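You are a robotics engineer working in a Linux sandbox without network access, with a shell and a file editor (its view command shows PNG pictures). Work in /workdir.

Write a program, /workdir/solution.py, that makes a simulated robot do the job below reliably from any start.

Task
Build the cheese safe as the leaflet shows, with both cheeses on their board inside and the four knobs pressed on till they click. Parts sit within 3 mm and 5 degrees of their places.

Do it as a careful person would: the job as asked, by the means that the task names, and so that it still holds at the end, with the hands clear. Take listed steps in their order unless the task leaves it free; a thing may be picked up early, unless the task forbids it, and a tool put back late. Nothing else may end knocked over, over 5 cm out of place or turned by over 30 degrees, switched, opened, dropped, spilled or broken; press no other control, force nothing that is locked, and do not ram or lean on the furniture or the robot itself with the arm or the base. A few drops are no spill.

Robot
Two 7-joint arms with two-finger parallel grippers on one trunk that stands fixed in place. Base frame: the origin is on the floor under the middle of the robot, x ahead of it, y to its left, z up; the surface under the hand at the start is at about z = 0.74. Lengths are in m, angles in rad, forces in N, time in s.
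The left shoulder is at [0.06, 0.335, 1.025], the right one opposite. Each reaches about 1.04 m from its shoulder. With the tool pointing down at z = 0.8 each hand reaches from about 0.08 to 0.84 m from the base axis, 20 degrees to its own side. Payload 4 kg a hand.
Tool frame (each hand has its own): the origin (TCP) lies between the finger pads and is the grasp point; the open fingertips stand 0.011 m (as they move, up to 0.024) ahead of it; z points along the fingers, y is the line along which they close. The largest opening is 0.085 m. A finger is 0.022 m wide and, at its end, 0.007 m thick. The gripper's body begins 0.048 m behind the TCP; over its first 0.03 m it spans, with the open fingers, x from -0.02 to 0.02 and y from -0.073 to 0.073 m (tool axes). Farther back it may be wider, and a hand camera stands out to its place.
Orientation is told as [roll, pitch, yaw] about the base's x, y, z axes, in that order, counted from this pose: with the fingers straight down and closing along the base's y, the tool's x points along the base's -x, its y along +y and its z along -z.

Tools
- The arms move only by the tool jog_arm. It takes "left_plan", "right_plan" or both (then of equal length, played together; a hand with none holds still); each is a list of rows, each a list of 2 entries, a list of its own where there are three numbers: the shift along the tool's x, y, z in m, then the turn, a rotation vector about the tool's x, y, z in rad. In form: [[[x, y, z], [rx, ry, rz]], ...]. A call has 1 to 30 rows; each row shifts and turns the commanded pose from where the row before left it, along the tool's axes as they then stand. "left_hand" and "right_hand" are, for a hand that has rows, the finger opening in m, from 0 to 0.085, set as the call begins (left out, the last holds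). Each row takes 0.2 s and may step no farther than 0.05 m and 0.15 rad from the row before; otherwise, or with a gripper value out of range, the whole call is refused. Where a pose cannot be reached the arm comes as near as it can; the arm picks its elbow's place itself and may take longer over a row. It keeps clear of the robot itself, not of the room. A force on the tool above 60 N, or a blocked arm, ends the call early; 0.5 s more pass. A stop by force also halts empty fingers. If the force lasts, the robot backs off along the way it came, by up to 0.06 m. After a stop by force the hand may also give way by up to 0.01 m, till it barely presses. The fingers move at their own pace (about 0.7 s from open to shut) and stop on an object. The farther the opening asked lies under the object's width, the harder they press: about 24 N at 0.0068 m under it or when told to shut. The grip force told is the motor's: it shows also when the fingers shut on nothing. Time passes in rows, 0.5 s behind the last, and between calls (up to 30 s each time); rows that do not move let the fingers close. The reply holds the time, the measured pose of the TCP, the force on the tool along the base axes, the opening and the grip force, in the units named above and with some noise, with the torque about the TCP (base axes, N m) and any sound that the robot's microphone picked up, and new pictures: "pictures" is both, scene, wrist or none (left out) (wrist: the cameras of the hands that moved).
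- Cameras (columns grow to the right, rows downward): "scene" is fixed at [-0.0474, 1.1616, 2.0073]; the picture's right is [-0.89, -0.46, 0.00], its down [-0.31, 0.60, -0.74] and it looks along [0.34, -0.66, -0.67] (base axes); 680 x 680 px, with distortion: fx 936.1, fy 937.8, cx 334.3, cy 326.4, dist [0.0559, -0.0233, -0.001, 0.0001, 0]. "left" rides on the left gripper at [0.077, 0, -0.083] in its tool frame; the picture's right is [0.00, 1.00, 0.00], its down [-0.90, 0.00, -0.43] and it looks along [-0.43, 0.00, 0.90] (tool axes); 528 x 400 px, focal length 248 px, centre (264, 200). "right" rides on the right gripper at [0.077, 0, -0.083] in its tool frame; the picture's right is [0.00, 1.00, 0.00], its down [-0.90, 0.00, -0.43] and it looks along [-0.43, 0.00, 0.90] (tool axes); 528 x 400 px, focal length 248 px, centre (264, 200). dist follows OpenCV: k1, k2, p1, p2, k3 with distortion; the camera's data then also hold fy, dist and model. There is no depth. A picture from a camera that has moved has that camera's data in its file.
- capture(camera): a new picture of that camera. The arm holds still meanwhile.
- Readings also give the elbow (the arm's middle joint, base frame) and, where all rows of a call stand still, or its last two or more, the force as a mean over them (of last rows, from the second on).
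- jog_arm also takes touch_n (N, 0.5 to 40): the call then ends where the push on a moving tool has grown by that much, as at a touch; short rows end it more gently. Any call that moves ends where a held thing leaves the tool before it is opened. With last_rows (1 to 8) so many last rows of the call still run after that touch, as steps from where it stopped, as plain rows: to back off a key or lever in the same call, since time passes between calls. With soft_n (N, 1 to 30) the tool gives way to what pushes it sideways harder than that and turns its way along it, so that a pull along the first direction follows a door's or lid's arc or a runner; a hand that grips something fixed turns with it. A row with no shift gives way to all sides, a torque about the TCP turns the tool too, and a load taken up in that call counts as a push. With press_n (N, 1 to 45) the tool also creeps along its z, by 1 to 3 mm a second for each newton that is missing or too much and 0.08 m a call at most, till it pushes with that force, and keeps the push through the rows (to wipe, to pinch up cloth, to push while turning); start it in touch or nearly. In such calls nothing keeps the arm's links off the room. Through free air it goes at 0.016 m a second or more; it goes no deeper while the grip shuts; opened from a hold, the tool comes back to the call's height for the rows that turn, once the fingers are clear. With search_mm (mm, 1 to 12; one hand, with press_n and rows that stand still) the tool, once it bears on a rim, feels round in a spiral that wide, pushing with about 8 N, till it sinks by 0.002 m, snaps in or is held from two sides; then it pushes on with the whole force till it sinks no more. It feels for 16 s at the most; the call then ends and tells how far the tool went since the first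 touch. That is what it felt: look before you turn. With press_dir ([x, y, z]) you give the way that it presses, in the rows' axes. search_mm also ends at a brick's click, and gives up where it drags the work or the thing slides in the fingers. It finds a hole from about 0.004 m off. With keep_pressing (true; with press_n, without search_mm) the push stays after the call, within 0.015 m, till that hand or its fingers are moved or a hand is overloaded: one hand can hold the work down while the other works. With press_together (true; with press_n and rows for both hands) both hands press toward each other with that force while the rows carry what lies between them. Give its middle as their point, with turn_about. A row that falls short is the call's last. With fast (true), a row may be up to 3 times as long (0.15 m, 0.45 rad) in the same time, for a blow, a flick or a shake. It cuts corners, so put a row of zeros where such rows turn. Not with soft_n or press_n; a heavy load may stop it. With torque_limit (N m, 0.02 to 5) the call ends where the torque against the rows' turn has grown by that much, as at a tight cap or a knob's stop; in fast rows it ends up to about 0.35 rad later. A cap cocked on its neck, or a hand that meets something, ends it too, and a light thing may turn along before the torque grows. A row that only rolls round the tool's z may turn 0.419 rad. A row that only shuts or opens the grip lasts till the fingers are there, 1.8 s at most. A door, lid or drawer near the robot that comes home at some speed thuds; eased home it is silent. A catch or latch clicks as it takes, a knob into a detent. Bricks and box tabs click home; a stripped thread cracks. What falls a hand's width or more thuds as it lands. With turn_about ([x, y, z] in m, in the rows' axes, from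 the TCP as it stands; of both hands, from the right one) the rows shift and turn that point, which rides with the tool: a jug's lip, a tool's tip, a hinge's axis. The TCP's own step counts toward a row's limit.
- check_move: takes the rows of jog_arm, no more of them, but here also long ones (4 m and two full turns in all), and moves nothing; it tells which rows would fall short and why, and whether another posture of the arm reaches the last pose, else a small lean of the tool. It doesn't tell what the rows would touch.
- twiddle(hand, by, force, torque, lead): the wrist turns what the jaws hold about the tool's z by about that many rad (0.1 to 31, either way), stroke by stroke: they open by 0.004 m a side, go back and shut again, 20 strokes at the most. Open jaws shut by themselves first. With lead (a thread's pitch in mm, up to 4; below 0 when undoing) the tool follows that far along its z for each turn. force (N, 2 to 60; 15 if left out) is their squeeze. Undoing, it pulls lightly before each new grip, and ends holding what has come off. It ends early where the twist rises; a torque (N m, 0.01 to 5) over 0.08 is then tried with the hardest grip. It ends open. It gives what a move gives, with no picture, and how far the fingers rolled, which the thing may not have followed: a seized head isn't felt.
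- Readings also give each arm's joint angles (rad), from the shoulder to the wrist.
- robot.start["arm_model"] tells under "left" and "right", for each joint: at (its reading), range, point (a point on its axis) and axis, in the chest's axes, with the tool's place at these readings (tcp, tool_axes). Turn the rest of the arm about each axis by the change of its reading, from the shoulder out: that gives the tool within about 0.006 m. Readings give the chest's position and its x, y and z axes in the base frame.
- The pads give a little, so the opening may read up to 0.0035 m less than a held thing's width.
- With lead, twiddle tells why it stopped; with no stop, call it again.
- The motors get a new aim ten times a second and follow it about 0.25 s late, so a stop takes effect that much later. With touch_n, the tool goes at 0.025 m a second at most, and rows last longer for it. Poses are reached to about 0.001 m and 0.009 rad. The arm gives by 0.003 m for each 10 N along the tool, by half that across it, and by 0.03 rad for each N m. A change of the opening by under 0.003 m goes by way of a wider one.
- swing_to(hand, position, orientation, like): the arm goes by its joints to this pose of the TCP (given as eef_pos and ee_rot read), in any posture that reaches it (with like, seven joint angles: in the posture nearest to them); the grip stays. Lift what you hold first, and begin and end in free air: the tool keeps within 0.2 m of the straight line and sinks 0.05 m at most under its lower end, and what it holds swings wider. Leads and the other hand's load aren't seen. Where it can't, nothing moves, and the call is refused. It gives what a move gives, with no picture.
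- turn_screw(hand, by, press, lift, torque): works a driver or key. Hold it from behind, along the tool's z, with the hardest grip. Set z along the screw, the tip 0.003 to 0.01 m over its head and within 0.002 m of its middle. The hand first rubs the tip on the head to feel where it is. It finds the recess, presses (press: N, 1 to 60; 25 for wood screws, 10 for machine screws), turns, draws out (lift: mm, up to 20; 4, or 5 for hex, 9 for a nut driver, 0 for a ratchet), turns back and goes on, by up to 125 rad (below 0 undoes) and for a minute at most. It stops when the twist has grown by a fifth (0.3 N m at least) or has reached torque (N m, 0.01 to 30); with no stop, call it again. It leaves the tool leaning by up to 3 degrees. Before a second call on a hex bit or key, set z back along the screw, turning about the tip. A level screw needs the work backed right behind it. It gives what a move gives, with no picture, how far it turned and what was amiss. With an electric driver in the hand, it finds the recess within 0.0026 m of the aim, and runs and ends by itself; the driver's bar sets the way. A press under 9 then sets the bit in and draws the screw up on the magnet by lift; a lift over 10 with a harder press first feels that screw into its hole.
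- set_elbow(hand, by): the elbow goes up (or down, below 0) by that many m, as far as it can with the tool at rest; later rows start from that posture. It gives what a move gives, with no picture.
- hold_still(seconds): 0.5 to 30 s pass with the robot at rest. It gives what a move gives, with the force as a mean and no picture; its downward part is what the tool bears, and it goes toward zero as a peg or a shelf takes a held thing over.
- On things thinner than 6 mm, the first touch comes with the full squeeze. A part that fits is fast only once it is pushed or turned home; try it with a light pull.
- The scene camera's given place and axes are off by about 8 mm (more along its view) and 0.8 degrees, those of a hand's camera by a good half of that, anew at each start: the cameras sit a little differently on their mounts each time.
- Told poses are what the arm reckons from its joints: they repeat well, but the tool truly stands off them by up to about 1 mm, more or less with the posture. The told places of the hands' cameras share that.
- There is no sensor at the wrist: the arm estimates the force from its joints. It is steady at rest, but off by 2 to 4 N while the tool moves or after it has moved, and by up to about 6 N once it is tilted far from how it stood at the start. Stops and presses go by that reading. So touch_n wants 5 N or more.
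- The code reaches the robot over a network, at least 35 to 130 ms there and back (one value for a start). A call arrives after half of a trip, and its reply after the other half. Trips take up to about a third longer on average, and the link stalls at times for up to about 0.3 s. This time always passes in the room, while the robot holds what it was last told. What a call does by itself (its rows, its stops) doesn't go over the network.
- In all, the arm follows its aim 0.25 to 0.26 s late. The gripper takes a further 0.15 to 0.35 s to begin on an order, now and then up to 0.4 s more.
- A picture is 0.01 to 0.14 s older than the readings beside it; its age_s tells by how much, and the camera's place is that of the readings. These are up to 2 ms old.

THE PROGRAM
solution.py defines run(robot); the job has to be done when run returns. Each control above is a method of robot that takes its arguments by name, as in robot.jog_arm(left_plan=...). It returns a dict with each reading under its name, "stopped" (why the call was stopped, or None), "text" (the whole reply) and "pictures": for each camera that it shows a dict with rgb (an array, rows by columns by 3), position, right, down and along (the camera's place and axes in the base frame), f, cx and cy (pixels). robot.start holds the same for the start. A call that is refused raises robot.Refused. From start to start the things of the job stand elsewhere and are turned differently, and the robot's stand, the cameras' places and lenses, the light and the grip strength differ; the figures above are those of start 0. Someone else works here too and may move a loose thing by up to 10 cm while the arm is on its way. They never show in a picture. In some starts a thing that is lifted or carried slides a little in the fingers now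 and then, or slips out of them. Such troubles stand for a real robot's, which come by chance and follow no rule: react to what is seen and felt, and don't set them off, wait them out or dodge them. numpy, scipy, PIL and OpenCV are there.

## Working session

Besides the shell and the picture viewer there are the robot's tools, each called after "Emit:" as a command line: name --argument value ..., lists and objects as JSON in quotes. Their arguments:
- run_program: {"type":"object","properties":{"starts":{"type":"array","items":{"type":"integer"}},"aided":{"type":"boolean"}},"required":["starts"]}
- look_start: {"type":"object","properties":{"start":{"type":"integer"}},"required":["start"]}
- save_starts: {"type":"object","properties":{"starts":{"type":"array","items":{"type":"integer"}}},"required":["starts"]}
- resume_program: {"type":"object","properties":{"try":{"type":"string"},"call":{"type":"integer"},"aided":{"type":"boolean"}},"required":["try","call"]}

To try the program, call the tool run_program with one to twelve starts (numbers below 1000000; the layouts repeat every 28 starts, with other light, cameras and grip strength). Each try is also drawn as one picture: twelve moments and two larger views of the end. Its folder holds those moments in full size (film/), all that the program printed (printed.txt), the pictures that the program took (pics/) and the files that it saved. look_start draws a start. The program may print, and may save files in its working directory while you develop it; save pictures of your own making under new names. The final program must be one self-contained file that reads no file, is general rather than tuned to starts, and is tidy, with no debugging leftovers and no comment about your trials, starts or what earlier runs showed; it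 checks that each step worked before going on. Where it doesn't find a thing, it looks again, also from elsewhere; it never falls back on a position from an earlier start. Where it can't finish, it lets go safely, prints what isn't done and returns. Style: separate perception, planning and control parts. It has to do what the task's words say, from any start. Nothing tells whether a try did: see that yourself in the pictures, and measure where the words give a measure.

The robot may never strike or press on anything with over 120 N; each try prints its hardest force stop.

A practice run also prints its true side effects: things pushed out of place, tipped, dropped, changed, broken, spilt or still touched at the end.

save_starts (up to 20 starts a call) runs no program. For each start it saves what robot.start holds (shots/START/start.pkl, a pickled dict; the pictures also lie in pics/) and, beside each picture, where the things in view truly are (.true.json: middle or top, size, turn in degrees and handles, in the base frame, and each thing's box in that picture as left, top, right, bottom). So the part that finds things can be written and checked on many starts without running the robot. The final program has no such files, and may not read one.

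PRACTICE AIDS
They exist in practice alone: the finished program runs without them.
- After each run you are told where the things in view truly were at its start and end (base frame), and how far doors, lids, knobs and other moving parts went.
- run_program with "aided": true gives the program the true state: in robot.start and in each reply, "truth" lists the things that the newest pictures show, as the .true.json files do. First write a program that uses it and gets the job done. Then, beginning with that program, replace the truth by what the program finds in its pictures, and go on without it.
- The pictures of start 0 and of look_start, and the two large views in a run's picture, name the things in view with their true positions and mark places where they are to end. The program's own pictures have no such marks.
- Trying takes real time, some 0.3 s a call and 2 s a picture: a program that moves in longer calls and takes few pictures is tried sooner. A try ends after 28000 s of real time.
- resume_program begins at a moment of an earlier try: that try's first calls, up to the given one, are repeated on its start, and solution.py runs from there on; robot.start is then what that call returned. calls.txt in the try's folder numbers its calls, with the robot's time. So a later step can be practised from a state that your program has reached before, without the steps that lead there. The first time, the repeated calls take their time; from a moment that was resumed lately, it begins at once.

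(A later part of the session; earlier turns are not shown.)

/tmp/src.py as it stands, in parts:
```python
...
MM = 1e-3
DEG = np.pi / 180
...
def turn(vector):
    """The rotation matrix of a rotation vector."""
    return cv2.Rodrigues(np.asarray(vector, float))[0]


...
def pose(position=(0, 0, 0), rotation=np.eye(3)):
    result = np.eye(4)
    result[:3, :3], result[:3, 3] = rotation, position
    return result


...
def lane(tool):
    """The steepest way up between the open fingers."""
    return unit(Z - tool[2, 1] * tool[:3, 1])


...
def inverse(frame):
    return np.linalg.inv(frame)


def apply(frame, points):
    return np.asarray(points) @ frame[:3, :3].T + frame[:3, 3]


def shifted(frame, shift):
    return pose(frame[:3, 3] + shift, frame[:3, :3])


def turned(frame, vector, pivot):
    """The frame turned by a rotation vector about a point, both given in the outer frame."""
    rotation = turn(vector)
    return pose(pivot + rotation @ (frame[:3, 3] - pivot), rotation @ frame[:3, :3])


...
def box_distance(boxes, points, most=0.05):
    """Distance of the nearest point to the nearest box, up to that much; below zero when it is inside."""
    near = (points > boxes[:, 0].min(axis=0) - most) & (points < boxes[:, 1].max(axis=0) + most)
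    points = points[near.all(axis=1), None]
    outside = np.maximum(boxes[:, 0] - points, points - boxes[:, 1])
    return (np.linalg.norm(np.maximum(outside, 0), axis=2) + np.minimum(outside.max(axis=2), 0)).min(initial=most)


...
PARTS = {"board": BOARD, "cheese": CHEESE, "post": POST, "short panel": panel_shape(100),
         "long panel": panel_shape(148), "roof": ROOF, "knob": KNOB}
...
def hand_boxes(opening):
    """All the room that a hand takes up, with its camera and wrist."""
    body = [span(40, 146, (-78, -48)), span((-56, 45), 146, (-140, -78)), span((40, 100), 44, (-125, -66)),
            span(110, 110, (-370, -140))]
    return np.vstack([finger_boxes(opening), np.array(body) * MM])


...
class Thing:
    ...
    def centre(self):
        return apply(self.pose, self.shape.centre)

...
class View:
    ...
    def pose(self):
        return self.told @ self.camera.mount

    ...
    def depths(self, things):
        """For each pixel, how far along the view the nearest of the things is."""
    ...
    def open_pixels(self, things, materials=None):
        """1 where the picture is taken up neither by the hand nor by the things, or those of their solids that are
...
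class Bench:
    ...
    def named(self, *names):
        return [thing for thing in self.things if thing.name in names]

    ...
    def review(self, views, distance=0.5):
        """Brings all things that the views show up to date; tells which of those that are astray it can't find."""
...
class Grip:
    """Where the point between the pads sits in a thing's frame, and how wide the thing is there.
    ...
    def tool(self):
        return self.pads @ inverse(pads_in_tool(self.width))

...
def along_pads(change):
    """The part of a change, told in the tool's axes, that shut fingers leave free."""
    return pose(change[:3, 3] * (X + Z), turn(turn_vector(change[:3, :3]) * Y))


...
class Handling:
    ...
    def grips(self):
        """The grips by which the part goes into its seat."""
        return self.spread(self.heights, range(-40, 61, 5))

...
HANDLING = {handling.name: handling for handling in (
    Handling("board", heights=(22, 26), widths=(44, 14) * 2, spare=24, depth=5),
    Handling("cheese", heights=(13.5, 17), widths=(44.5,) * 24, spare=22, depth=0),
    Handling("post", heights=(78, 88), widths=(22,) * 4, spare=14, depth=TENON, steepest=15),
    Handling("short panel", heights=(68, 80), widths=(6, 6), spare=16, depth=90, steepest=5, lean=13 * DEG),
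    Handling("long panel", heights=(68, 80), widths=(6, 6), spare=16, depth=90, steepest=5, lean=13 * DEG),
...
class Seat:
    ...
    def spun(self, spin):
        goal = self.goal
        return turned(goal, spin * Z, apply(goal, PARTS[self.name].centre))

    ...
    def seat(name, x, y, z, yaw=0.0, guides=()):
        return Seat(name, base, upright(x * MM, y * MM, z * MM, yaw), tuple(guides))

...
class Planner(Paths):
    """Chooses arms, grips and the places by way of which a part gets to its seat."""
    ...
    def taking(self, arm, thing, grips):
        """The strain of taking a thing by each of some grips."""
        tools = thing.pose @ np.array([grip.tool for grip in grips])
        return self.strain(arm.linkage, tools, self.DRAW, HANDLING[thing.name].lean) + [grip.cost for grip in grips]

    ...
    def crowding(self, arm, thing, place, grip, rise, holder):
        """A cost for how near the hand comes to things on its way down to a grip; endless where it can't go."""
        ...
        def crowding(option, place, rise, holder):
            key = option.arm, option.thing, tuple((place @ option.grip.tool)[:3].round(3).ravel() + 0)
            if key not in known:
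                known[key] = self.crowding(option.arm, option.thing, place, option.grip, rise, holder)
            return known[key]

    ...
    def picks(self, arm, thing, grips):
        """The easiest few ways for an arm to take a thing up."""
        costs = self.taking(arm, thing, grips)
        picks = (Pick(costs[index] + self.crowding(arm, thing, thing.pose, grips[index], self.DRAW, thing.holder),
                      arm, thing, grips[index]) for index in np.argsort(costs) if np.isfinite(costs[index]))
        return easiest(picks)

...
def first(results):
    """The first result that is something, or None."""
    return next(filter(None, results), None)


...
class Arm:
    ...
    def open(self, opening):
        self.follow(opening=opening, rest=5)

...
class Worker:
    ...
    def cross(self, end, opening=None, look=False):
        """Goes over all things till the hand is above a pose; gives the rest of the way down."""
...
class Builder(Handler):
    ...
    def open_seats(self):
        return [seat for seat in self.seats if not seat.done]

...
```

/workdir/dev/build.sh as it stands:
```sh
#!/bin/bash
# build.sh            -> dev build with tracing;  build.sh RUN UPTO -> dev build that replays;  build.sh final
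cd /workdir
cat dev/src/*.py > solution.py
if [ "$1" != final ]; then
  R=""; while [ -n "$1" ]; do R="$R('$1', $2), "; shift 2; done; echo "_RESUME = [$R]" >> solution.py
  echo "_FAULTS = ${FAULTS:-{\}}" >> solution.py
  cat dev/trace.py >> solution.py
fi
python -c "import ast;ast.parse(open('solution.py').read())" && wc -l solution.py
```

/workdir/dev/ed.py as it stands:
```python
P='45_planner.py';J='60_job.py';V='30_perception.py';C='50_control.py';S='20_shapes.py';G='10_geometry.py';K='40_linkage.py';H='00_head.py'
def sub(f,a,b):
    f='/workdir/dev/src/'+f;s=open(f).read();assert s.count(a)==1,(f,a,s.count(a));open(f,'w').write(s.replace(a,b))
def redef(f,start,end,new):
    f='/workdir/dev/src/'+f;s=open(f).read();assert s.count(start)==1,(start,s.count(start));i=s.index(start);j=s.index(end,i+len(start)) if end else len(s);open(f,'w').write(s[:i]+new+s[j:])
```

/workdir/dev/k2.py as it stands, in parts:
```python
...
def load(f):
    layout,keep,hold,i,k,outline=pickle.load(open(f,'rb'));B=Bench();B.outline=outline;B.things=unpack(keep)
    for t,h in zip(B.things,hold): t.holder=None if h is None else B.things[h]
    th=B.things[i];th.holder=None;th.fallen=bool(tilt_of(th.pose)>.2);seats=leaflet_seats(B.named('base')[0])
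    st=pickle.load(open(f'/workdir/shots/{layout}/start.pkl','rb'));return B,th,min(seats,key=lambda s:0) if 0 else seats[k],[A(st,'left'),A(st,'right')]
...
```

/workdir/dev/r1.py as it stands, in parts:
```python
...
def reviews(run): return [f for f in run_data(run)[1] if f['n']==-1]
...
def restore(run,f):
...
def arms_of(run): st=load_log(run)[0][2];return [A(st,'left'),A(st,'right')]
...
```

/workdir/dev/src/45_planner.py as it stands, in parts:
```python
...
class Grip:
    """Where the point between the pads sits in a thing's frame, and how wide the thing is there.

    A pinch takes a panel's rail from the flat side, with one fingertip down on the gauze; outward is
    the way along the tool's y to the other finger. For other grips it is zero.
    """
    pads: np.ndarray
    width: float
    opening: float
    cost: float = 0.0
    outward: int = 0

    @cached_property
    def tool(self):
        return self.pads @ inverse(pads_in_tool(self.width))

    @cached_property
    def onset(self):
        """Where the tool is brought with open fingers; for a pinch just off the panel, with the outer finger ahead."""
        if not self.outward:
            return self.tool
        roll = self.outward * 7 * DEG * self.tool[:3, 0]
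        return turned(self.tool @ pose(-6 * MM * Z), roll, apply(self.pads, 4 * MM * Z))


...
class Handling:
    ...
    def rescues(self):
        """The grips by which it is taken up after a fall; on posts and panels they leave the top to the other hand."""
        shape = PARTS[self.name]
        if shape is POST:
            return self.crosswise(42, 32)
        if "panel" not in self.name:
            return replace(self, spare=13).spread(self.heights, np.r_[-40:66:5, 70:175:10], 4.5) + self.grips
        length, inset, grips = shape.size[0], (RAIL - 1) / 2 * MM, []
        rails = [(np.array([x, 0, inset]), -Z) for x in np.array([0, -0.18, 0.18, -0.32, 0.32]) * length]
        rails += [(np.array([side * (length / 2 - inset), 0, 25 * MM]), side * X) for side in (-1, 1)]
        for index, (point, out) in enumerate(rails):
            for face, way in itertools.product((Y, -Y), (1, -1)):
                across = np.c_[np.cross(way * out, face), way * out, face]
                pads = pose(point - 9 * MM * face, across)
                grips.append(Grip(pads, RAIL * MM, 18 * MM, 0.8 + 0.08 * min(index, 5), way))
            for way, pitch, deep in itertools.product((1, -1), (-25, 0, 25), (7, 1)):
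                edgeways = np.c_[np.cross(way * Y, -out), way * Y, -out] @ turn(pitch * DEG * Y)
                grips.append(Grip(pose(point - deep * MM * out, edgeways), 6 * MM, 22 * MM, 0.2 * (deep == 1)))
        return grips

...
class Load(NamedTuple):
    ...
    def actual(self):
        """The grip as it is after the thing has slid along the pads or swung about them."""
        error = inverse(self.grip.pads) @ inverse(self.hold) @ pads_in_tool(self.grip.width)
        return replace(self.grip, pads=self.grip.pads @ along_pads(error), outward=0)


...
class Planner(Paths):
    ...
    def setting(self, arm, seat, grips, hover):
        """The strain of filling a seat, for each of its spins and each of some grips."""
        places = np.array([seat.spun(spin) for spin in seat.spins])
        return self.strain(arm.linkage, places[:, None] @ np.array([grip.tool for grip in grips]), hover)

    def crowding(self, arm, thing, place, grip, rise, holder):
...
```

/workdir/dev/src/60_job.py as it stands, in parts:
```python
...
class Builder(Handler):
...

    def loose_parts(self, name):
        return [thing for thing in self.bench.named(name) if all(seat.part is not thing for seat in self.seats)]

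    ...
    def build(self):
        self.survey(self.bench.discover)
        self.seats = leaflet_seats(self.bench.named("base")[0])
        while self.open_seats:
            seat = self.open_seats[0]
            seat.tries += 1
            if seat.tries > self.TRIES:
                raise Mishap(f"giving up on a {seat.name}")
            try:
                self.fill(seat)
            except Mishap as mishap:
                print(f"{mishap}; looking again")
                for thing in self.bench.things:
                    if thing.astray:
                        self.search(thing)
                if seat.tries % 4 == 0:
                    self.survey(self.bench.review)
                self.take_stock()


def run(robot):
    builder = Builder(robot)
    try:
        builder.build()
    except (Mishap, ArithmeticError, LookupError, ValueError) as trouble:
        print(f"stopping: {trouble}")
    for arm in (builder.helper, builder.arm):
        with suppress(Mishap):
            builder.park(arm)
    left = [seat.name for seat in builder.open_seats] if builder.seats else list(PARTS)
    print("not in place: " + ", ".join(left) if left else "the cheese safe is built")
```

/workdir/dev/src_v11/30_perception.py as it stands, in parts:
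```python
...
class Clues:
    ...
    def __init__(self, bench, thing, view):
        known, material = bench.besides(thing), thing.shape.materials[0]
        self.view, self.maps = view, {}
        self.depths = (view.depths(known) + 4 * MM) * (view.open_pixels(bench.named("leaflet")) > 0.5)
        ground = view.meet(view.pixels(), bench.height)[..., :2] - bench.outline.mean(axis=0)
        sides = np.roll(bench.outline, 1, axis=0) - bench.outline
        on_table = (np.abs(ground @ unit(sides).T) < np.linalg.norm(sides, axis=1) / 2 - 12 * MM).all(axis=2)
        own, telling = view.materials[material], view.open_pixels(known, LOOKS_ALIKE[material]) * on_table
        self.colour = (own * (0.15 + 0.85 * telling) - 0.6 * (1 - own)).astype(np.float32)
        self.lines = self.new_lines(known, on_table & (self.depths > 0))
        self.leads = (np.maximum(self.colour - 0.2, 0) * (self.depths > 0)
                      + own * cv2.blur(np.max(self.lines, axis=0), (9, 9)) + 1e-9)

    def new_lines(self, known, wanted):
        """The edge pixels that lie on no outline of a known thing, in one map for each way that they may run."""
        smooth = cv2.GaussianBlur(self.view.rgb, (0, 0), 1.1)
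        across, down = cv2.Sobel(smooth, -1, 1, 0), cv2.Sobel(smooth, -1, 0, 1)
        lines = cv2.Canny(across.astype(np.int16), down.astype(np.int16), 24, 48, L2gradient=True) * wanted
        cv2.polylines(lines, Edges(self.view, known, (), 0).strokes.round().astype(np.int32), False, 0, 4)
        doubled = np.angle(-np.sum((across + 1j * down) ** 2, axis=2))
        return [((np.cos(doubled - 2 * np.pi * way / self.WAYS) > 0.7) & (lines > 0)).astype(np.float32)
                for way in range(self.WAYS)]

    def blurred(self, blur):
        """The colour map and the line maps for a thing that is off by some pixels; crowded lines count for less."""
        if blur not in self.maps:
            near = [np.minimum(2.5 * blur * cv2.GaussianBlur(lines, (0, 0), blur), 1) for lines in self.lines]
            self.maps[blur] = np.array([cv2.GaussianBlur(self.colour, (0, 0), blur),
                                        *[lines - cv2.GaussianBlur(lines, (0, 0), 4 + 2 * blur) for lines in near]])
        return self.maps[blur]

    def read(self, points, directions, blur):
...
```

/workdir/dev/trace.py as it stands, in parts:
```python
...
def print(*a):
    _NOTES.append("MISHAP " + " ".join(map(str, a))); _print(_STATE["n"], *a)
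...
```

```bash
cd /workdir/dev; cat > r8.py <<'E'
from r1 import *
import sys
run,at,name=sys.argv[1],int(sys.argv[2]),sys.argv[3];R=reviews(run);print([f['ns'][0] for f in R])
f=[f for f in R if f['ns'][0]>=at][0]
B,views,T=restore(run,f);arms=arms_of(run);P=Planner(B)
th=[t for t in B.named(name) if t.fallen or t.astray][0];th.astray=False
print(th.pose.round(3),th.centre.round(3))
gs=HANDLING[name].rescues
for arm in arms:
    c=P.taking(arm,th,gs);print(arm.side,np.isfinite(c).sum(),[(round(p.cost,2),p.grip.outward) for p in P.picks(arm,th,gs)])
    for i in np.argsort(c)[:8]:
        if not np.isfinite(c[i]): break
        g=gs[i];tool=th.pose@g.onset
        near=min((round(float(box_distance(hand_boxes(g.opening),apply(inverse(tool),t.skin))),4),t.name) for t in B.things if t is not th)
        print('  ',round(c[i],2),g.outward,tool[:3,2].round(2),tool[:3,3].round(3),P.crowding(arm,th,th.pose,g,P.DRAW,None),near)
ims=[cv2.resize(v.rgb.astype(np.uint8),None,fx=.9,fy=.9) for v in views[:4]];ims+=[ims[0]*0]*(4-len(ims))
cv2.imwrite('a.png',np.vstack([np.hstack(ims[:2]),np.hstack(ims[2:])])[...,::-1])
E
python r8.py 039_start254 276 "long panel" >/dev/null; cp a.png b.png; python r8.py 039_start254 325 "long panel"; python - <<'E'
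import cv2,numpy as np
cv2.imwrite('a.png',np.hstack([cv2.imread('b.png'),cv2.imread('a.png')]))
E
```

```text
[117, 130, 162, 174, 277, 303, 331, 354, 366, 394, 408, 440, 452, 464, 476, 490, 507, 520, 530, 542, 556, 573, 586, 596, 608, 622, 639, 651]
[[ 0.921  0.321 -0.219  0.613]
 [ 0.386 -0.679  0.625 -0.212]
 [ 0.052 -0.66  -0.749  0.843]
 [ 0.     0.     0.     1.   ]] [ 0.604 -0.184  0.81 ]
left 14 [(np.float64(3.11), 1), (np.float64(3.19), 1), (np.float64(3.27), 1), (np.float64(3.46), 1), (np.float64(3.68), 1)]
   1.93 1 [ 0.43 -0.63 -0.65] [ 0.532 -0.204  0.839] inf (-0.005, 'short panel')
   1.93 -1 [ 0.21 -0.72 -0.66] [ 0.665 -0.149  0.847] inf (-0.0075, 'post')
   1.99 1 [ 0.21 -0.72 -0.66] [ 0.665 -0.149  0.847] inf (-0.0075, 'post')
   2.0 -1 [ 0.43 -0.63 -0.65] [ 0.532 -0.204  0.839] inf (-0.005, 'short panel')
   2.66 1 [ 0.29 -0.6  -0.75] [ 0.604 -0.191  0.86 ] 0.45408501332770823 (0.0175, 'post')
   2.69 -1 [ 0.29 -0.6  -0.75] [ 0.604 -0.191  0.86 ] inf (0.0238, 'cheese')
   2.74 1 [ 0.29 -0.6  -0.75] [ 0.579 -0.201  0.859] 0.4513545332906753 (0.0176, 'post')
   2.77 -1 [ 0.29 -0.6  -0.75] [ 0.579 -0.201  0.859] inf (0.0208, 'cheese')
right 74 [(np.float64(3.1), 1), (np.float64(3.18), 1), (np.float64(3.18), -1), (np.float64(3.26), 1), (np.float64(3.26), -1), (np.float64(3.34), -1), (np.float64(3.45), 1), (np.float64(3.53), -1), (np.float64(3.67), 1), (np.float64(3.75), -1)]
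   1.4 0 [-0.22  0.62 -0.75] [ 0.657 -0.195  0.846] inf (-0.0043, 'long panel')
   1.4 0 [-0.22  0.62 -0.75] [ 0.638 -0.203  0.845] inf (-0.0047, 'long panel')
   1.4 0 [-0.22  0.62 -0.75] [ 0.614 -0.213  0.844] inf (-0.0035, 'long panel')
   1.4 0 [-0.22  0.62 -0.75] [ 0.589 -0.223  0.843] inf (-0.0046, 'long panel')
   1.4 0 [-0.22  0.62 -0.75] [ 0.57  -0.231  0.841] inf (-0.0086, 'post')
   1.46 0 [-0.22  0.62 -0.75] [ 0.57  -0.231  0.841] inf (-0.0086, 'post')
   1.46 0 [-0.22  0.62 -0.75] [ 0.589 -0.223  0.843] inf (-0.0046, 'long panel')
   1.46 0 [-0.22  0.62 -0.75] [ 0.614 -0.213  0.844] inf (-0.0035, 'long panel')
```

View /workdir/dev/a.png

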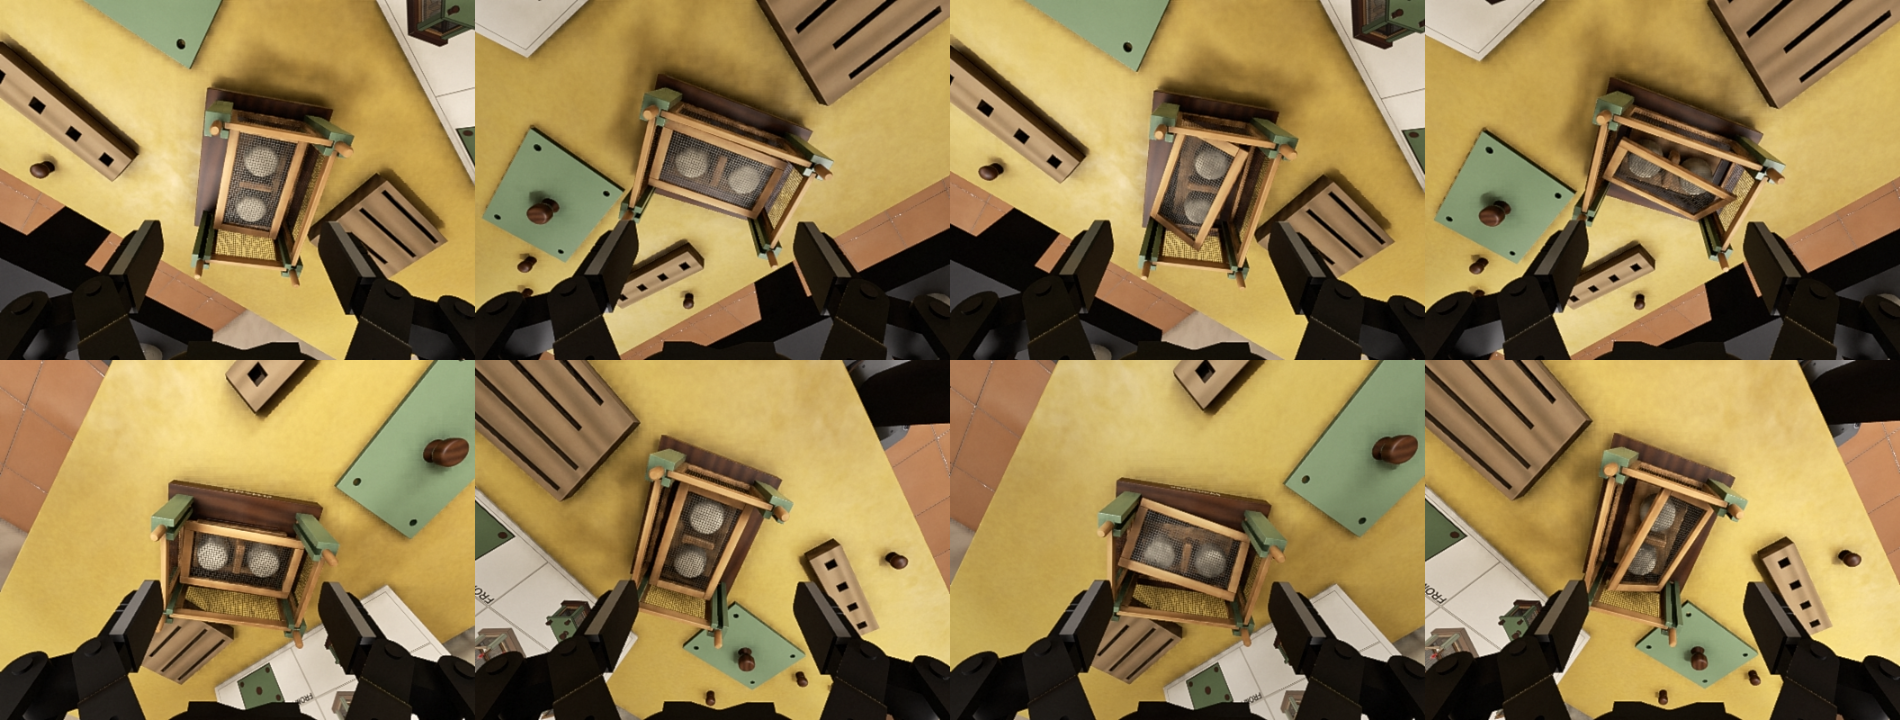

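```bash
cd /workdir/runs; grep -n -E "^(37[2-9]|38[0-2]) " 039_start246/notes.txt | cut -c1-170; sed -n 140,153p 039_start251/calls.txt; ls 039_start251/pics | sed -n 95,135p | tr '\n' ' '; ls 039_start251/film
```

```text
797:372 swi l t1279 r0 p[0.36, 0.5602, 1.08] F[1.3, -2.3, 1.0] w0.0564 g0.1 q3 0.04   
798:373 jog r t1284 r20 p[0.4105, 0.0812, 1.0808] F[-0.7, 1.5, 1.2] w0.0448 g0.0 q3 -0.64 _hand=0.045  
799:374 jog r t1295 r8 p[0.4095, 0.0814, 0.816] F[-0.7, 3.0, 1.3] w0.0448 g0.1 q3 -0.51 uch_n=12 wrist  
802:375 jog r t1296 r1 p[0.4094, 0.0793, 0.7961] F[-0.2, 2.4, 1.6] w0.0448 g0.0 q3 -0.49   
803:376 jog r t1298 r2 p[0.4097, 0.079, 0.7691] F[-0.3, 1.8, 1.7] w0.0448 g0.1 q3 -0.48 uch_n=10 wrist  
806:377 jog r t1300 r6 p[0.4098, 0.0791, 0.7694] F[-0.3, 1.7, 1.7] w0.0228 g27.2 q3 -0.48 _hand=0  
807:378 jog r t1302 r6 p[0.4098, 0.0794, 0.7939] F[-1.1, 1.8, 0.4] w0.0228 g27.5 q3 -0.50   
808:379 jog r t1305 r24 p[0.465, 0.0583, 0.9241] F[-0.1, 0.6, 2.0] w0.0 g20.1 q3 -0.62 wrist stopped in row 11 (right hand): the held thing left the tool ['heard: thud, t
810:380 hol r t1306 r0 p[0.4642, 0.0586, 0.9229] F[-0.5, 1.7, 0.8] w0.0 g20.4 q3 -0.62 conds=0.8  
812:381 jog r t1308 r4 p[0.4639, 0.0581, 0.9901] F[0.5, 2.1, 0.3] w0.0 g20.0 q3 -0.64   
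813:382 swi r t1311 r0 p[0.3596, -0.5602, 1.08] F[0.1, 2.5, 1.1] w0.0 g20.0 q3 -0.01   
140 443.4 s jog_arm
141 450.6 s swing_to
142 452.1 s jog_arm
143 458.6 s swing_to
144 460.1 s jog_arm
145 465.1 s jog_arm
146 466.2 s jog_arm
147 468.4 s jog_arm
148 471.0 s jog_arm
149 472.8 s jog_arm
150 477.2 s jog_arm
151 479.2 s jog_arm
152 481.5 s swing_to
153 483.3 s jog_arm
129_left.json 129_left.png 132_left.json 132_left.png 135_left.json 135_left.png 136_left.json 136_left.png 137_left.json 137_left.png 144_left.json 144_left.png 148_right.json 148_right.png 151_right.json 151_right.png 155_right.json 155_right.png 158_left.json 158_left.png 159_right.json 159_right.png 160_left.json 160_left.png 161_right.json 161_right.png 162_left.json 162_left.png 165_right.json 165_right.png 166_left.json 166_left.png 169_right.json 169_right.png 171_left.json 171_left.png 176_right.json 176_right.png 179_right.json 179_right.png 186_right.json 00_0s.png
01_35s.png
02_75s.png
03_145s.png
04_185s.png
05_233s.png
06_314s.png
07_399s.png
08_495s.png
09_633s.png
10_788s.png
11_959s.png
```

View /workdir/runs/039_start251/film.png

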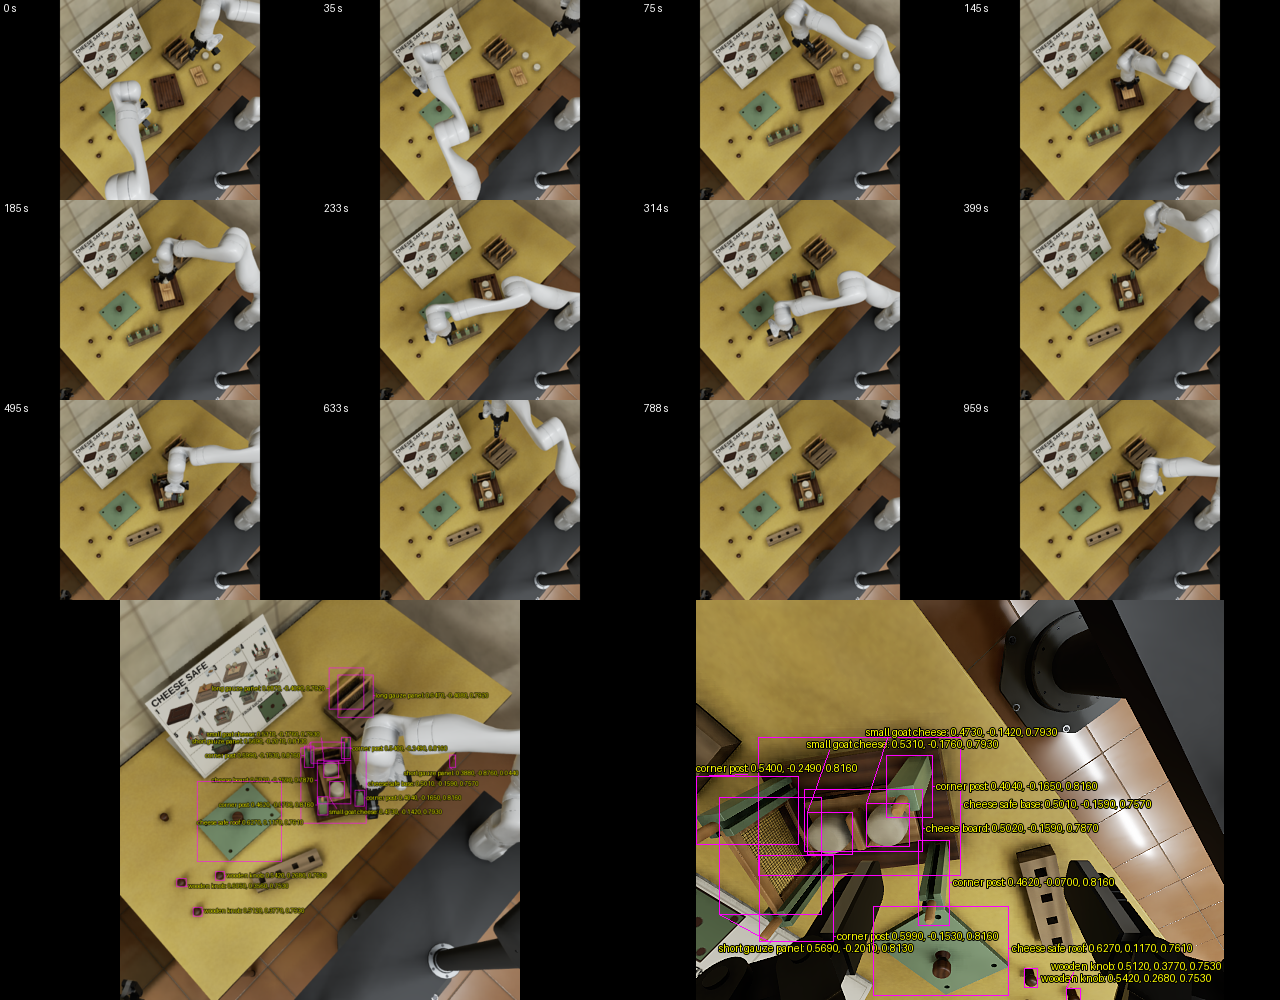

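```bash
cd /workdir/runs/039_start251/pics; python - <<'E'
import cv2,numpy as np,json
ims=[cv2.imread(f) for f in ('148_right.png','151_right.png','155_right.png')]
cv2.imwrite('/workdir/dev/a.png',np.hstack(ims))
for f in ('148','151','155'): print(json.load(open(f+'_right.json')).get('position'))
E
```

```text
[0.5641, -0.4836, 0.9675]
[0.5647, -0.4838, 0.9124]
[0.6094, -0.1353, 1.0828]
```

View /workdir/dev/a.png

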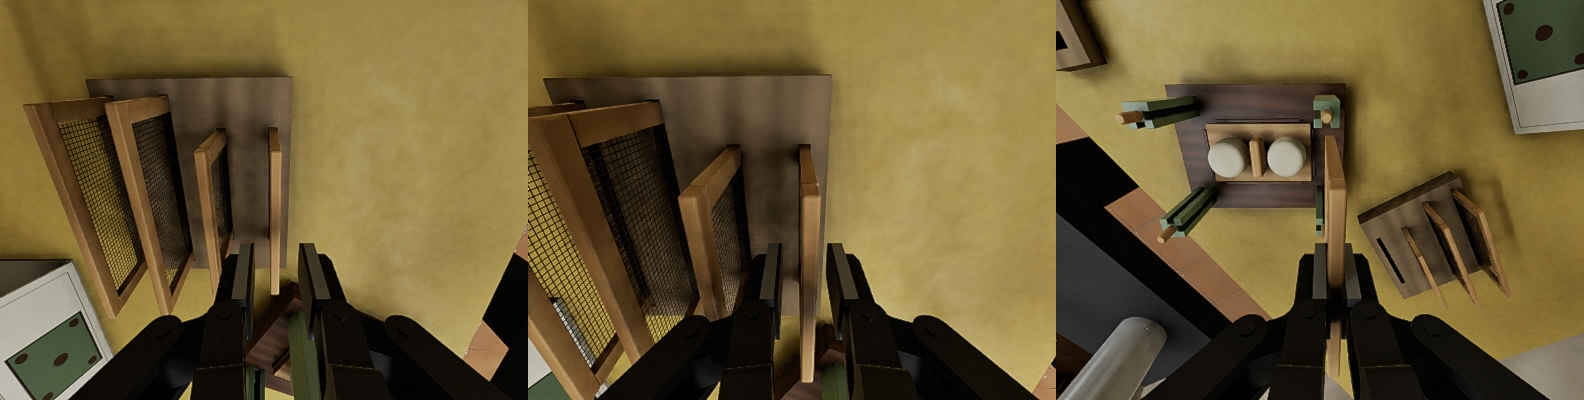

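```bash
cd /workdir/runs/039_start251/pics; ls | grep png | tr '\n' ' ' | cut -c700-1100; python - <<'E'
import cv2,numpy as np,json
ims=[cv2.imread(f) for f in ('176_right.png','179_right.png','186_right.png')]
cv2.imwrite('/workdir/dev/a.png',np.hstack(ims))
for f in ('176','179','186'): print(json.load(open(f+'_right.json')).get('position'))
E
sed -n 153,160p ../calls.txt
```

```text
t.png 137_left.png 144_left.png 148_right.png 151_right.png 155_right.png 158_left.png 159_right.png 160_left.png 161_right.png 162_left.png 165_right.png 166_left.png 169_right.png 171_left.png 176_right.png 179_right.png 186_right.png 188_right.png 191_right.png 195_right.png 200_left.png 202_left.png 205_left.png 207_left.png 210_right.png 212_right.png 215_right.png 217_right.png 220_right.png 
[0.6045, -0.4839, 0.9673]
[0.6051, -0.4842, 0.9129]
[0.5616, -0.0903, 1.0378]
153 483.3 s jog_arm
154 485.5 s jog_arm
155 488.7 s jog_arm
156 489.7 s jog_arm
157 495.4 s jog_arm
158 496.3 s jog_arm
159 497.5 s jog_arm
160 510.4 s swing_to
```

View /workdir/dev/a.png

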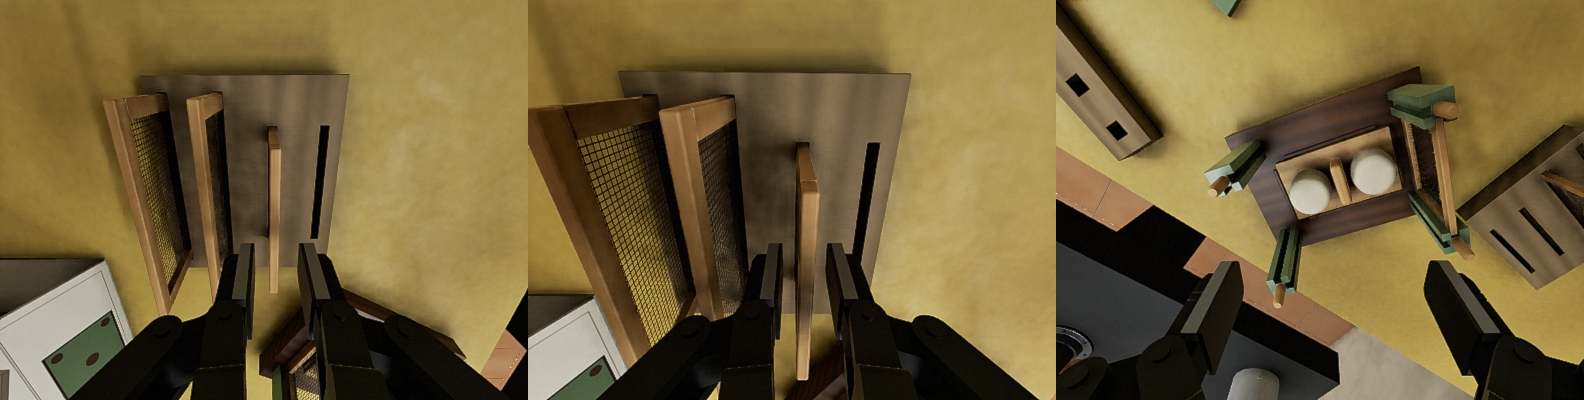

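```bash
cd /workdir/dev; cat > e1.py <<'E'
from ed import *
sub(V,'''        self.view, self.maps = view, {}
''','''        self.view, self.blur, self.maps = view, None, None
''')
sub(V,'''        self.depths = (view.depths(known) + 4 * MM) * (view.open_pixels(bench.named("leaflet")) > 0.5)
''','''        self.depths = np.float32(view.depths(known) + 4 * MM) * (view.open_pixels(bench.named("leaflet")) > 0.5)
''')
sub(V,'''                      + own * cv2.blur(np.max(self.lines, axis=0), (9, 9)) + 1e-9)
''','''                      + own * cv2.blur(np.float32(self.lines.any(axis=0)), (9, 9)) + 1e-9)
''')
sub(V,'''        return [((np.cos(doubled - 2 * np.pi * way / self.WAYS) > 0.7) & (lines > 0)).astype(np.float32)
                for way in range(self.WAYS)]
''','''        return np.array([np.cos(doubled - 2 * np.pi * way / self.WAYS) > 0.7 for way in range(self.WAYS)]) & (lines > 0)
''')
sub(V,'''        if blur not in self.maps:
            near = [np.minimum(2.5 * blur * cv2.GaussianBlur(lines, (0, 0), blur), 1) for lines in self.lines]
            self.maps[blur] = np.array([cv2.GaussianBlur(self.colour, (0, 0), blur),
                                        *[lines - cv2.GaussianBlur(lines, (0, 0), 4 + 2 * blur) for lines in near]])
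        return self.maps[blur]
''','''        if blur != self.blur:
            near = [np.minimum(2.5 * blur * cv2.GaussianBlur(way, (0, 0), blur), 1) for way in np.float32(self.lines)]
            lines = [way - cv2.GaussianBlur(way, (0, 0), 4 + 2 * blur) for way in near]
            self.blur, self.maps = blur, np.array([cv2.GaussianBlur(self.colour, (0, 0), blur), *lines])
        return self.maps
''')
sub(P,'''    the way along the tool's y to the other finger. For other grips it is zero.
    """''','''    the way along the tool's y to the other finger. For other grips it is zero.
    With a cant, the hand comes leaning by that angle, and the pads turn the thing square to them.
    """''')
sub(P,'''    outward: int = 0

''','''    outward: int = 0
    cant: float = 0.0

''')
sub(P,'''        if not self.outward:
            return self.tool
''','''        if not self.outward:
            return turned(self.tool, self.cant * self.tool[:3, 0], self.pads[:3, 3])
''')
sub(P,'''            for way, pitch, deep in itertools.product((1, -1), (-25, 0, 25), (7, 1)):
                edgeways = np.c_[np.cross(way * Y, -out), way * Y, -out] @ turn(pitch * DEG * Y)
                grips.append(Grip(pose(point - deep * MM * out, edgeways), 6 * MM, 22 * MM, 0.2 * (deep == 1)))
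''','''            for way, pitch, deep, cant in itertools.product((1, -1), (-25, 0, 25), (7, 1), (0, -12, 12)):
                edgeways = np.c_[np.cross(way * Y, -out), way * Y, -out] @ turn(pitch * DEG * Y)
                pads, cost = pose(point - deep * MM * out, edgeways), 0.2 * (deep == 1) + abs(cant) / 30
                grips.append(Grip(pads, 6 * MM, 22 * MM, cost, cant=cant * DEG))
''')
sub(P,'''        return replace(self.grip, pads=self.grip.pads @ along_pads(error), outward=0)
''','''        return replace(self.grip, pads=self.grip.pads @ along_pads(error), outward=0, cant=0)
''')
sub(P,'''        """The strain of filling a seat, for each of its spins and each of some grips."""
        places = np.array([seat.spun(spin) for spin in seat.spins])
        return self.strain(arm.linkage, places[:, None] @ np.array([grip.tool for grip in grips]), hover)
''','''        """The strain of filling a seat, for each of its spins and each of some grips; endless while a guide is out."""
        places = np.array([seat.spun(spin) for spin in seat.spins])
        strain = self.strain(arm.linkage, places[:, None] @ np.array([grip.tool for grip in grips]), hover)
        return np.where(all(guide.part for guide in seat.guides), strain, np.inf)
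''')
sub(J,'''    def loose_parts(self, name):''','''    def next_seat(self):
        """The first open seat, unless a part has fallen on its way to a later one."""
        begun = (seat for seat in self.open_seats if seat.tries)
        return first(seat for seat in begun if any(part.fallen for part in self.loose_parts(seat.name)))

    def loose_parts(self, name):''')
sub(J,'''        begun = (seat for seat in self.open_seats if seat.tries)
        return first(seat for seat in begun if any(part.fallen for part in self.loose_parts(seat.name)))
''','''        fallen = {part.name for part in self.bench.named(*PARTS) if part.fallen}
        return first(seat for seat in self.open_seats if seat.tries and seat.name in fallen) or self.open_seats[0]
''')
sub(J,'''            seat = self.open_seats[0]
''','''            seat = self.next_seat()
''')
sub(J,'''    except (Mishap, ArithmeticError, LookupError, ValueError) as trouble:''','''    except Exception as trouble:''')
E
python e1.py; python lint.py; awk 'length>120{print FILENAME": "FNR}' src/*.py; export OMP_NUM_THREADS=1; python r8.py 039_start254 325 "long panel" | grep -E "^(left|right)" | cut -c1-300
cat > mem.py <<'E'
from r1 import *
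import resource
run='039_start246';R=reviews(run);f=max(R,key=lambda f:len(f['ns']));B,views,T=restore(run,f);print(len(views),resource.getrusage(0).ru_maxrss/1e3)
t0=time.time();print(B.review(views),time.time()-t0,resource.getrusage(0).ru_maxrss/1e3)
E
python mem.py
```

```text
unused ['_']
undefined set()
left 14 [(np.float64(3.11), 1), (np.float64(3.19), 1), (np.float64(3.27), 1), (np.float64(3.46), 1), (np.float64(3.68), 1)]
right 194 [(np.float64(3.1), 1), (np.float64(3.18), 1), (np.float64(3.18), -1), (np.float64(3.26), 1), (np.float64(3.26), -1), (np.float64(3.34), -1), (np.float64(3.45), 1), (np.float64(3.53), -1), (np.float64(3.67), 1), (np.float64(3.75), -1)]
16 378.248
['knob'] 48.548213958740234 619.908
```

```bash
cd /workdir/dev; export OMP_NUM_THREADS=1; cat >> r8.py <<'E'
arm=arms[1]
for g in gs:
    if g.cant and np.isfinite(P.taking(arm,th,[g])[0]) and abs(g.pads[0,3])<0.01:
        tool=th.pose@g.onset;print(round(g.cant/DEG),tool[:3,2].round(2),tool[:3,3].round(3),P.crowding(arm,th,th.pose,g,P.DRAW,None),[[(round(float(box_distance(hand_boxes(g.opening),apply(inverse(shifted(tool,up*lane(tool))),t.skin)))*1e3)) for up in (0,.012,.025,.05)] for t in B.named('long panel')])
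E
python r8.py 039_start254 325 "long panel" | tail -24 | cut -c1-200
```

```text
-12 [-0.51  0.25 -0.82] [ 0.618 -0.208  0.845] inf [[-5, -4, 3, 8], [5, 5, 5, 25]]
12 [-0.64  0.54 -0.55] [ 0.62  -0.212  0.841] inf [[-5, -5, -4, -5], [5, 5, 6, 26]]
-12 [-0.51  0.25 -0.82] [ 0.619 -0.212  0.849] inf [[-5, -2, 7, 9], [6, 6, 9, 31]]
12 [-0.64  0.54 -0.55] [ 0.621 -0.216  0.846] inf [[-4, -5, -4, -4], [6, 6, 10, 32]]
-12 [-0.15  0.47 -0.87] [ 0.613 -0.211  0.846] inf [[-5, -4, 6, 8], [6, 6, 7, 29]]
12 [-0.28  0.75 -0.6 ] [ 0.615 -0.215  0.842] inf [[-4, -5, -5, -4], [6, 6, 7, 29]]
-12 [-0.15  0.47 -0.87] [ 0.614 -0.215  0.85 ] inf [[-3, 1, 7, 11], [7, 7, 12, 35]]
12 [-0.28  0.75 -0.6 ] [ 0.616 -0.219  0.846] inf [[-4, -5, -5, -4], [7, 7, 12, 35]]
-12 [ 0.25  0.57 -0.78] [ 0.607 -0.212  0.844] inf [[-5, -3, 2, 8], [5, 5, 6, 26]]
12 [ 0.12  0.85 -0.51] [ 0.609 -0.216  0.841] inf [[-10, -5, -5, -4], [5, 5, 6, 25]]
-12 [ 0.25  0.57 -0.78] [ 0.609 -0.216  0.849] inf [[-4, -2, 5, 9], [6, 6, 10, 32]]
12 [ 0.12  0.85 -0.51] [ 0.61  -0.22   0.845] inf [[-8, -5, -5, -4], [6, 7, 9, 31]]
-12 [ 0.12  0.85 -0.51] [ 0.609 -0.216  0.841] inf [[-10, -5, -5, -4], [5, 5, 6, 25]]
12 [ 0.25  0.57 -0.78] [ 0.607 -0.212  0.844] inf [[-5, -3, 2, 8], [5, 5, 6, 26]]
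-12 [ 0.12  0.85 -0.51] [ 0.61  -0.22   0.845] inf [[-8, -5, -5, -4], [6, 7, 9, 31]]
12 [ 0.25  0.57 -0.78] [ 0.609 -0.216  0.849] inf [[-4, -2, 5, 9], [6, 6, 10, 32]]
-12 [-0.28  0.75 -0.6 ] [ 0.615 -0.215  0.842] inf [[-4, -5, -5, -4], [6, 6, 7, 29]]
12 [-0.15  0.47 -0.87] [ 0.613 -0.211  0.846] inf [[-5, -4, 6, 8], [6, 6, 7, 29]]
-12 [-0.28  0.75 -0.6 ] [ 0.616 -0.219  0.846] inf [[-4, -5, -5, -4], [7, 7, 12, 35]]
12 [-0.15  0.47 -0.87] [ 0.614 -0.215  0.85 ] inf [[-3, 1, 7, 11], [7, 7, 12, 35]]
-12 [-0.64  0.54 -0.55] [ 0.62  -0.212  0.841] inf [[-5, -5, -4, -5], [5, 5, 6, 26]]
12 [-0.51  0.25 -0.82] [ 0.618 -0.208  0.845] inf [[-5, -4, 3, 8], [5, 5, 5, 25]]
-12 [-0.64  0.54 -0.55] [ 0.621 -0.216  0.846] inf [[-4, -5, -4, -4], [6, 6, 10, 32]]
12 [-0.51  0.25 -0.82] [ 0.619 -0.212  0.849] inf [[-5, -2, 7, 9], [6, 6, 9, 31]]
```

```bash
cd /workdir/dev; cat > e1.py <<'E'
from ed import *
sub(P,'''
    With a cant, the hand comes leaning by that angle, and the pads turn the thing square to them.
''','''
''')
sub(P,'''    cant: float = 0.0
''','')
sub(P,'''            return turned(self.tool, self.cant * self.tool[:3, 0], self.pads[:3, 3])
''','''            return self.tool
''')
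sub(P,'''            for way, pitch, deep, cant in itertools.product((1, -1), (-25, 0, 25), (7, 1), (0, -12, 12)):
                edgeways = np.c_[np.cross(way * Y, -out), way * Y, -out] @ turn(pitch * DEG * Y)
                pads, cost = pose(point - deep * MM * out, edgeways), 0.2 * (deep == 1) + abs(cant) / 30
                grips.append(Grip(pads, 6 * MM, 22 * MM, cost, cant=cant * DEG))
''','''            for way, pitch, deep in itertools.product((1, -1), (-25, 0, 25), (7, 1)):
                edgeways = np.c_[np.cross(way * Y, -out), way * Y, -out] @ turn(pitch * DEG * Y)
                grips.append(Grip(pose(point - deep * MM * out, edgeways), 6 * MM, 22 * MM, 0.2 * (deep == 1)))
''')
sub(P,'''outward=0, cant=0)''','''outward=0)''')
E
python e1.py; python lint.py; awk 'length>120{print FILENAME": "FNR}' src/*.py; diff -r src_v11 src | grep -c '^[<>]'; cat src/00_head.py; export OMP_NUM_THREADS=1; timeout 280 python k4.py 039_start253 -2 2>&1 | head -20 | cut -c1-160 & timeout 280 python k1.py "" 5 0 1 19 24 17 2>&1 | tail -12 | cut -c1-160; wait
```

```text
unused ['_']
undefined set()
128
"""Builds the cheese safe in the leaflet's order: board, cheeses, posts, short and long panels, roof, knobs.

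The file has five parts: the geometry of the things, perception (hand cameras only), planning
(grasps and paths), control (arm motions) and the job itself. Lengths are in m, angles in rad,
and a pose is a 4 x 4 matrix. A thing's frame has its origin under its middle and z pointing up.
"""
import itertools
import re
from contextlib import contextmanager, suppress
from dataclasses import dataclass, replace
from functools import cached_property, lru_cache
from typing import NamedTuple

import cv2
import numpy as np
from scipy import ndimage
from scipy.optimize import least_squares
from scipy.spatial import cKDTree
from scipy.spatial.distance import cdist
from scipy.spatial.transform import Rotation

MM = 1e-3
DEG = np.pi / 180
X, Y, Z = np.eye(3)


class Mishap(Exception):
    """A step didn't go as planned; stray is the thing, if any, whose place is no longer known."""

    def __init__(self, text, stray=None):
        super().__init__(text)
        if stray:
            stray.astray = True
  poke ('short panel', array([ 0.731, -0.299,  0.769]), 'right') [-0.1  -0.03  0.  ]
  bring ('short panel', array([ 0.635, -0.325,  0.769]), 'left') ('base', True, np.float64(2.23))
  bring ('short panel', array([ 0.735, -0.406,  0.792]), 'right') ('base', False, np.float64(0.05))
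DONE ['HIT jog post']
board 5 / 5 steps [0 5]
cheese 10 / 10 steps [ 0 10]
post 20 / 20 steps [ 0 20]
short panel 10 / 10 steps [ 0 10]
long panel 10 / 10 steps [ 0 10]
roof 5 / 5 steps [0 5]
knob 20 / 20 steps [ 0 20]
```

```bash
cd /workdir; cp -r dev/src dev/src_v12
dev/build.sh final
```

```text
2689 solution.py
```

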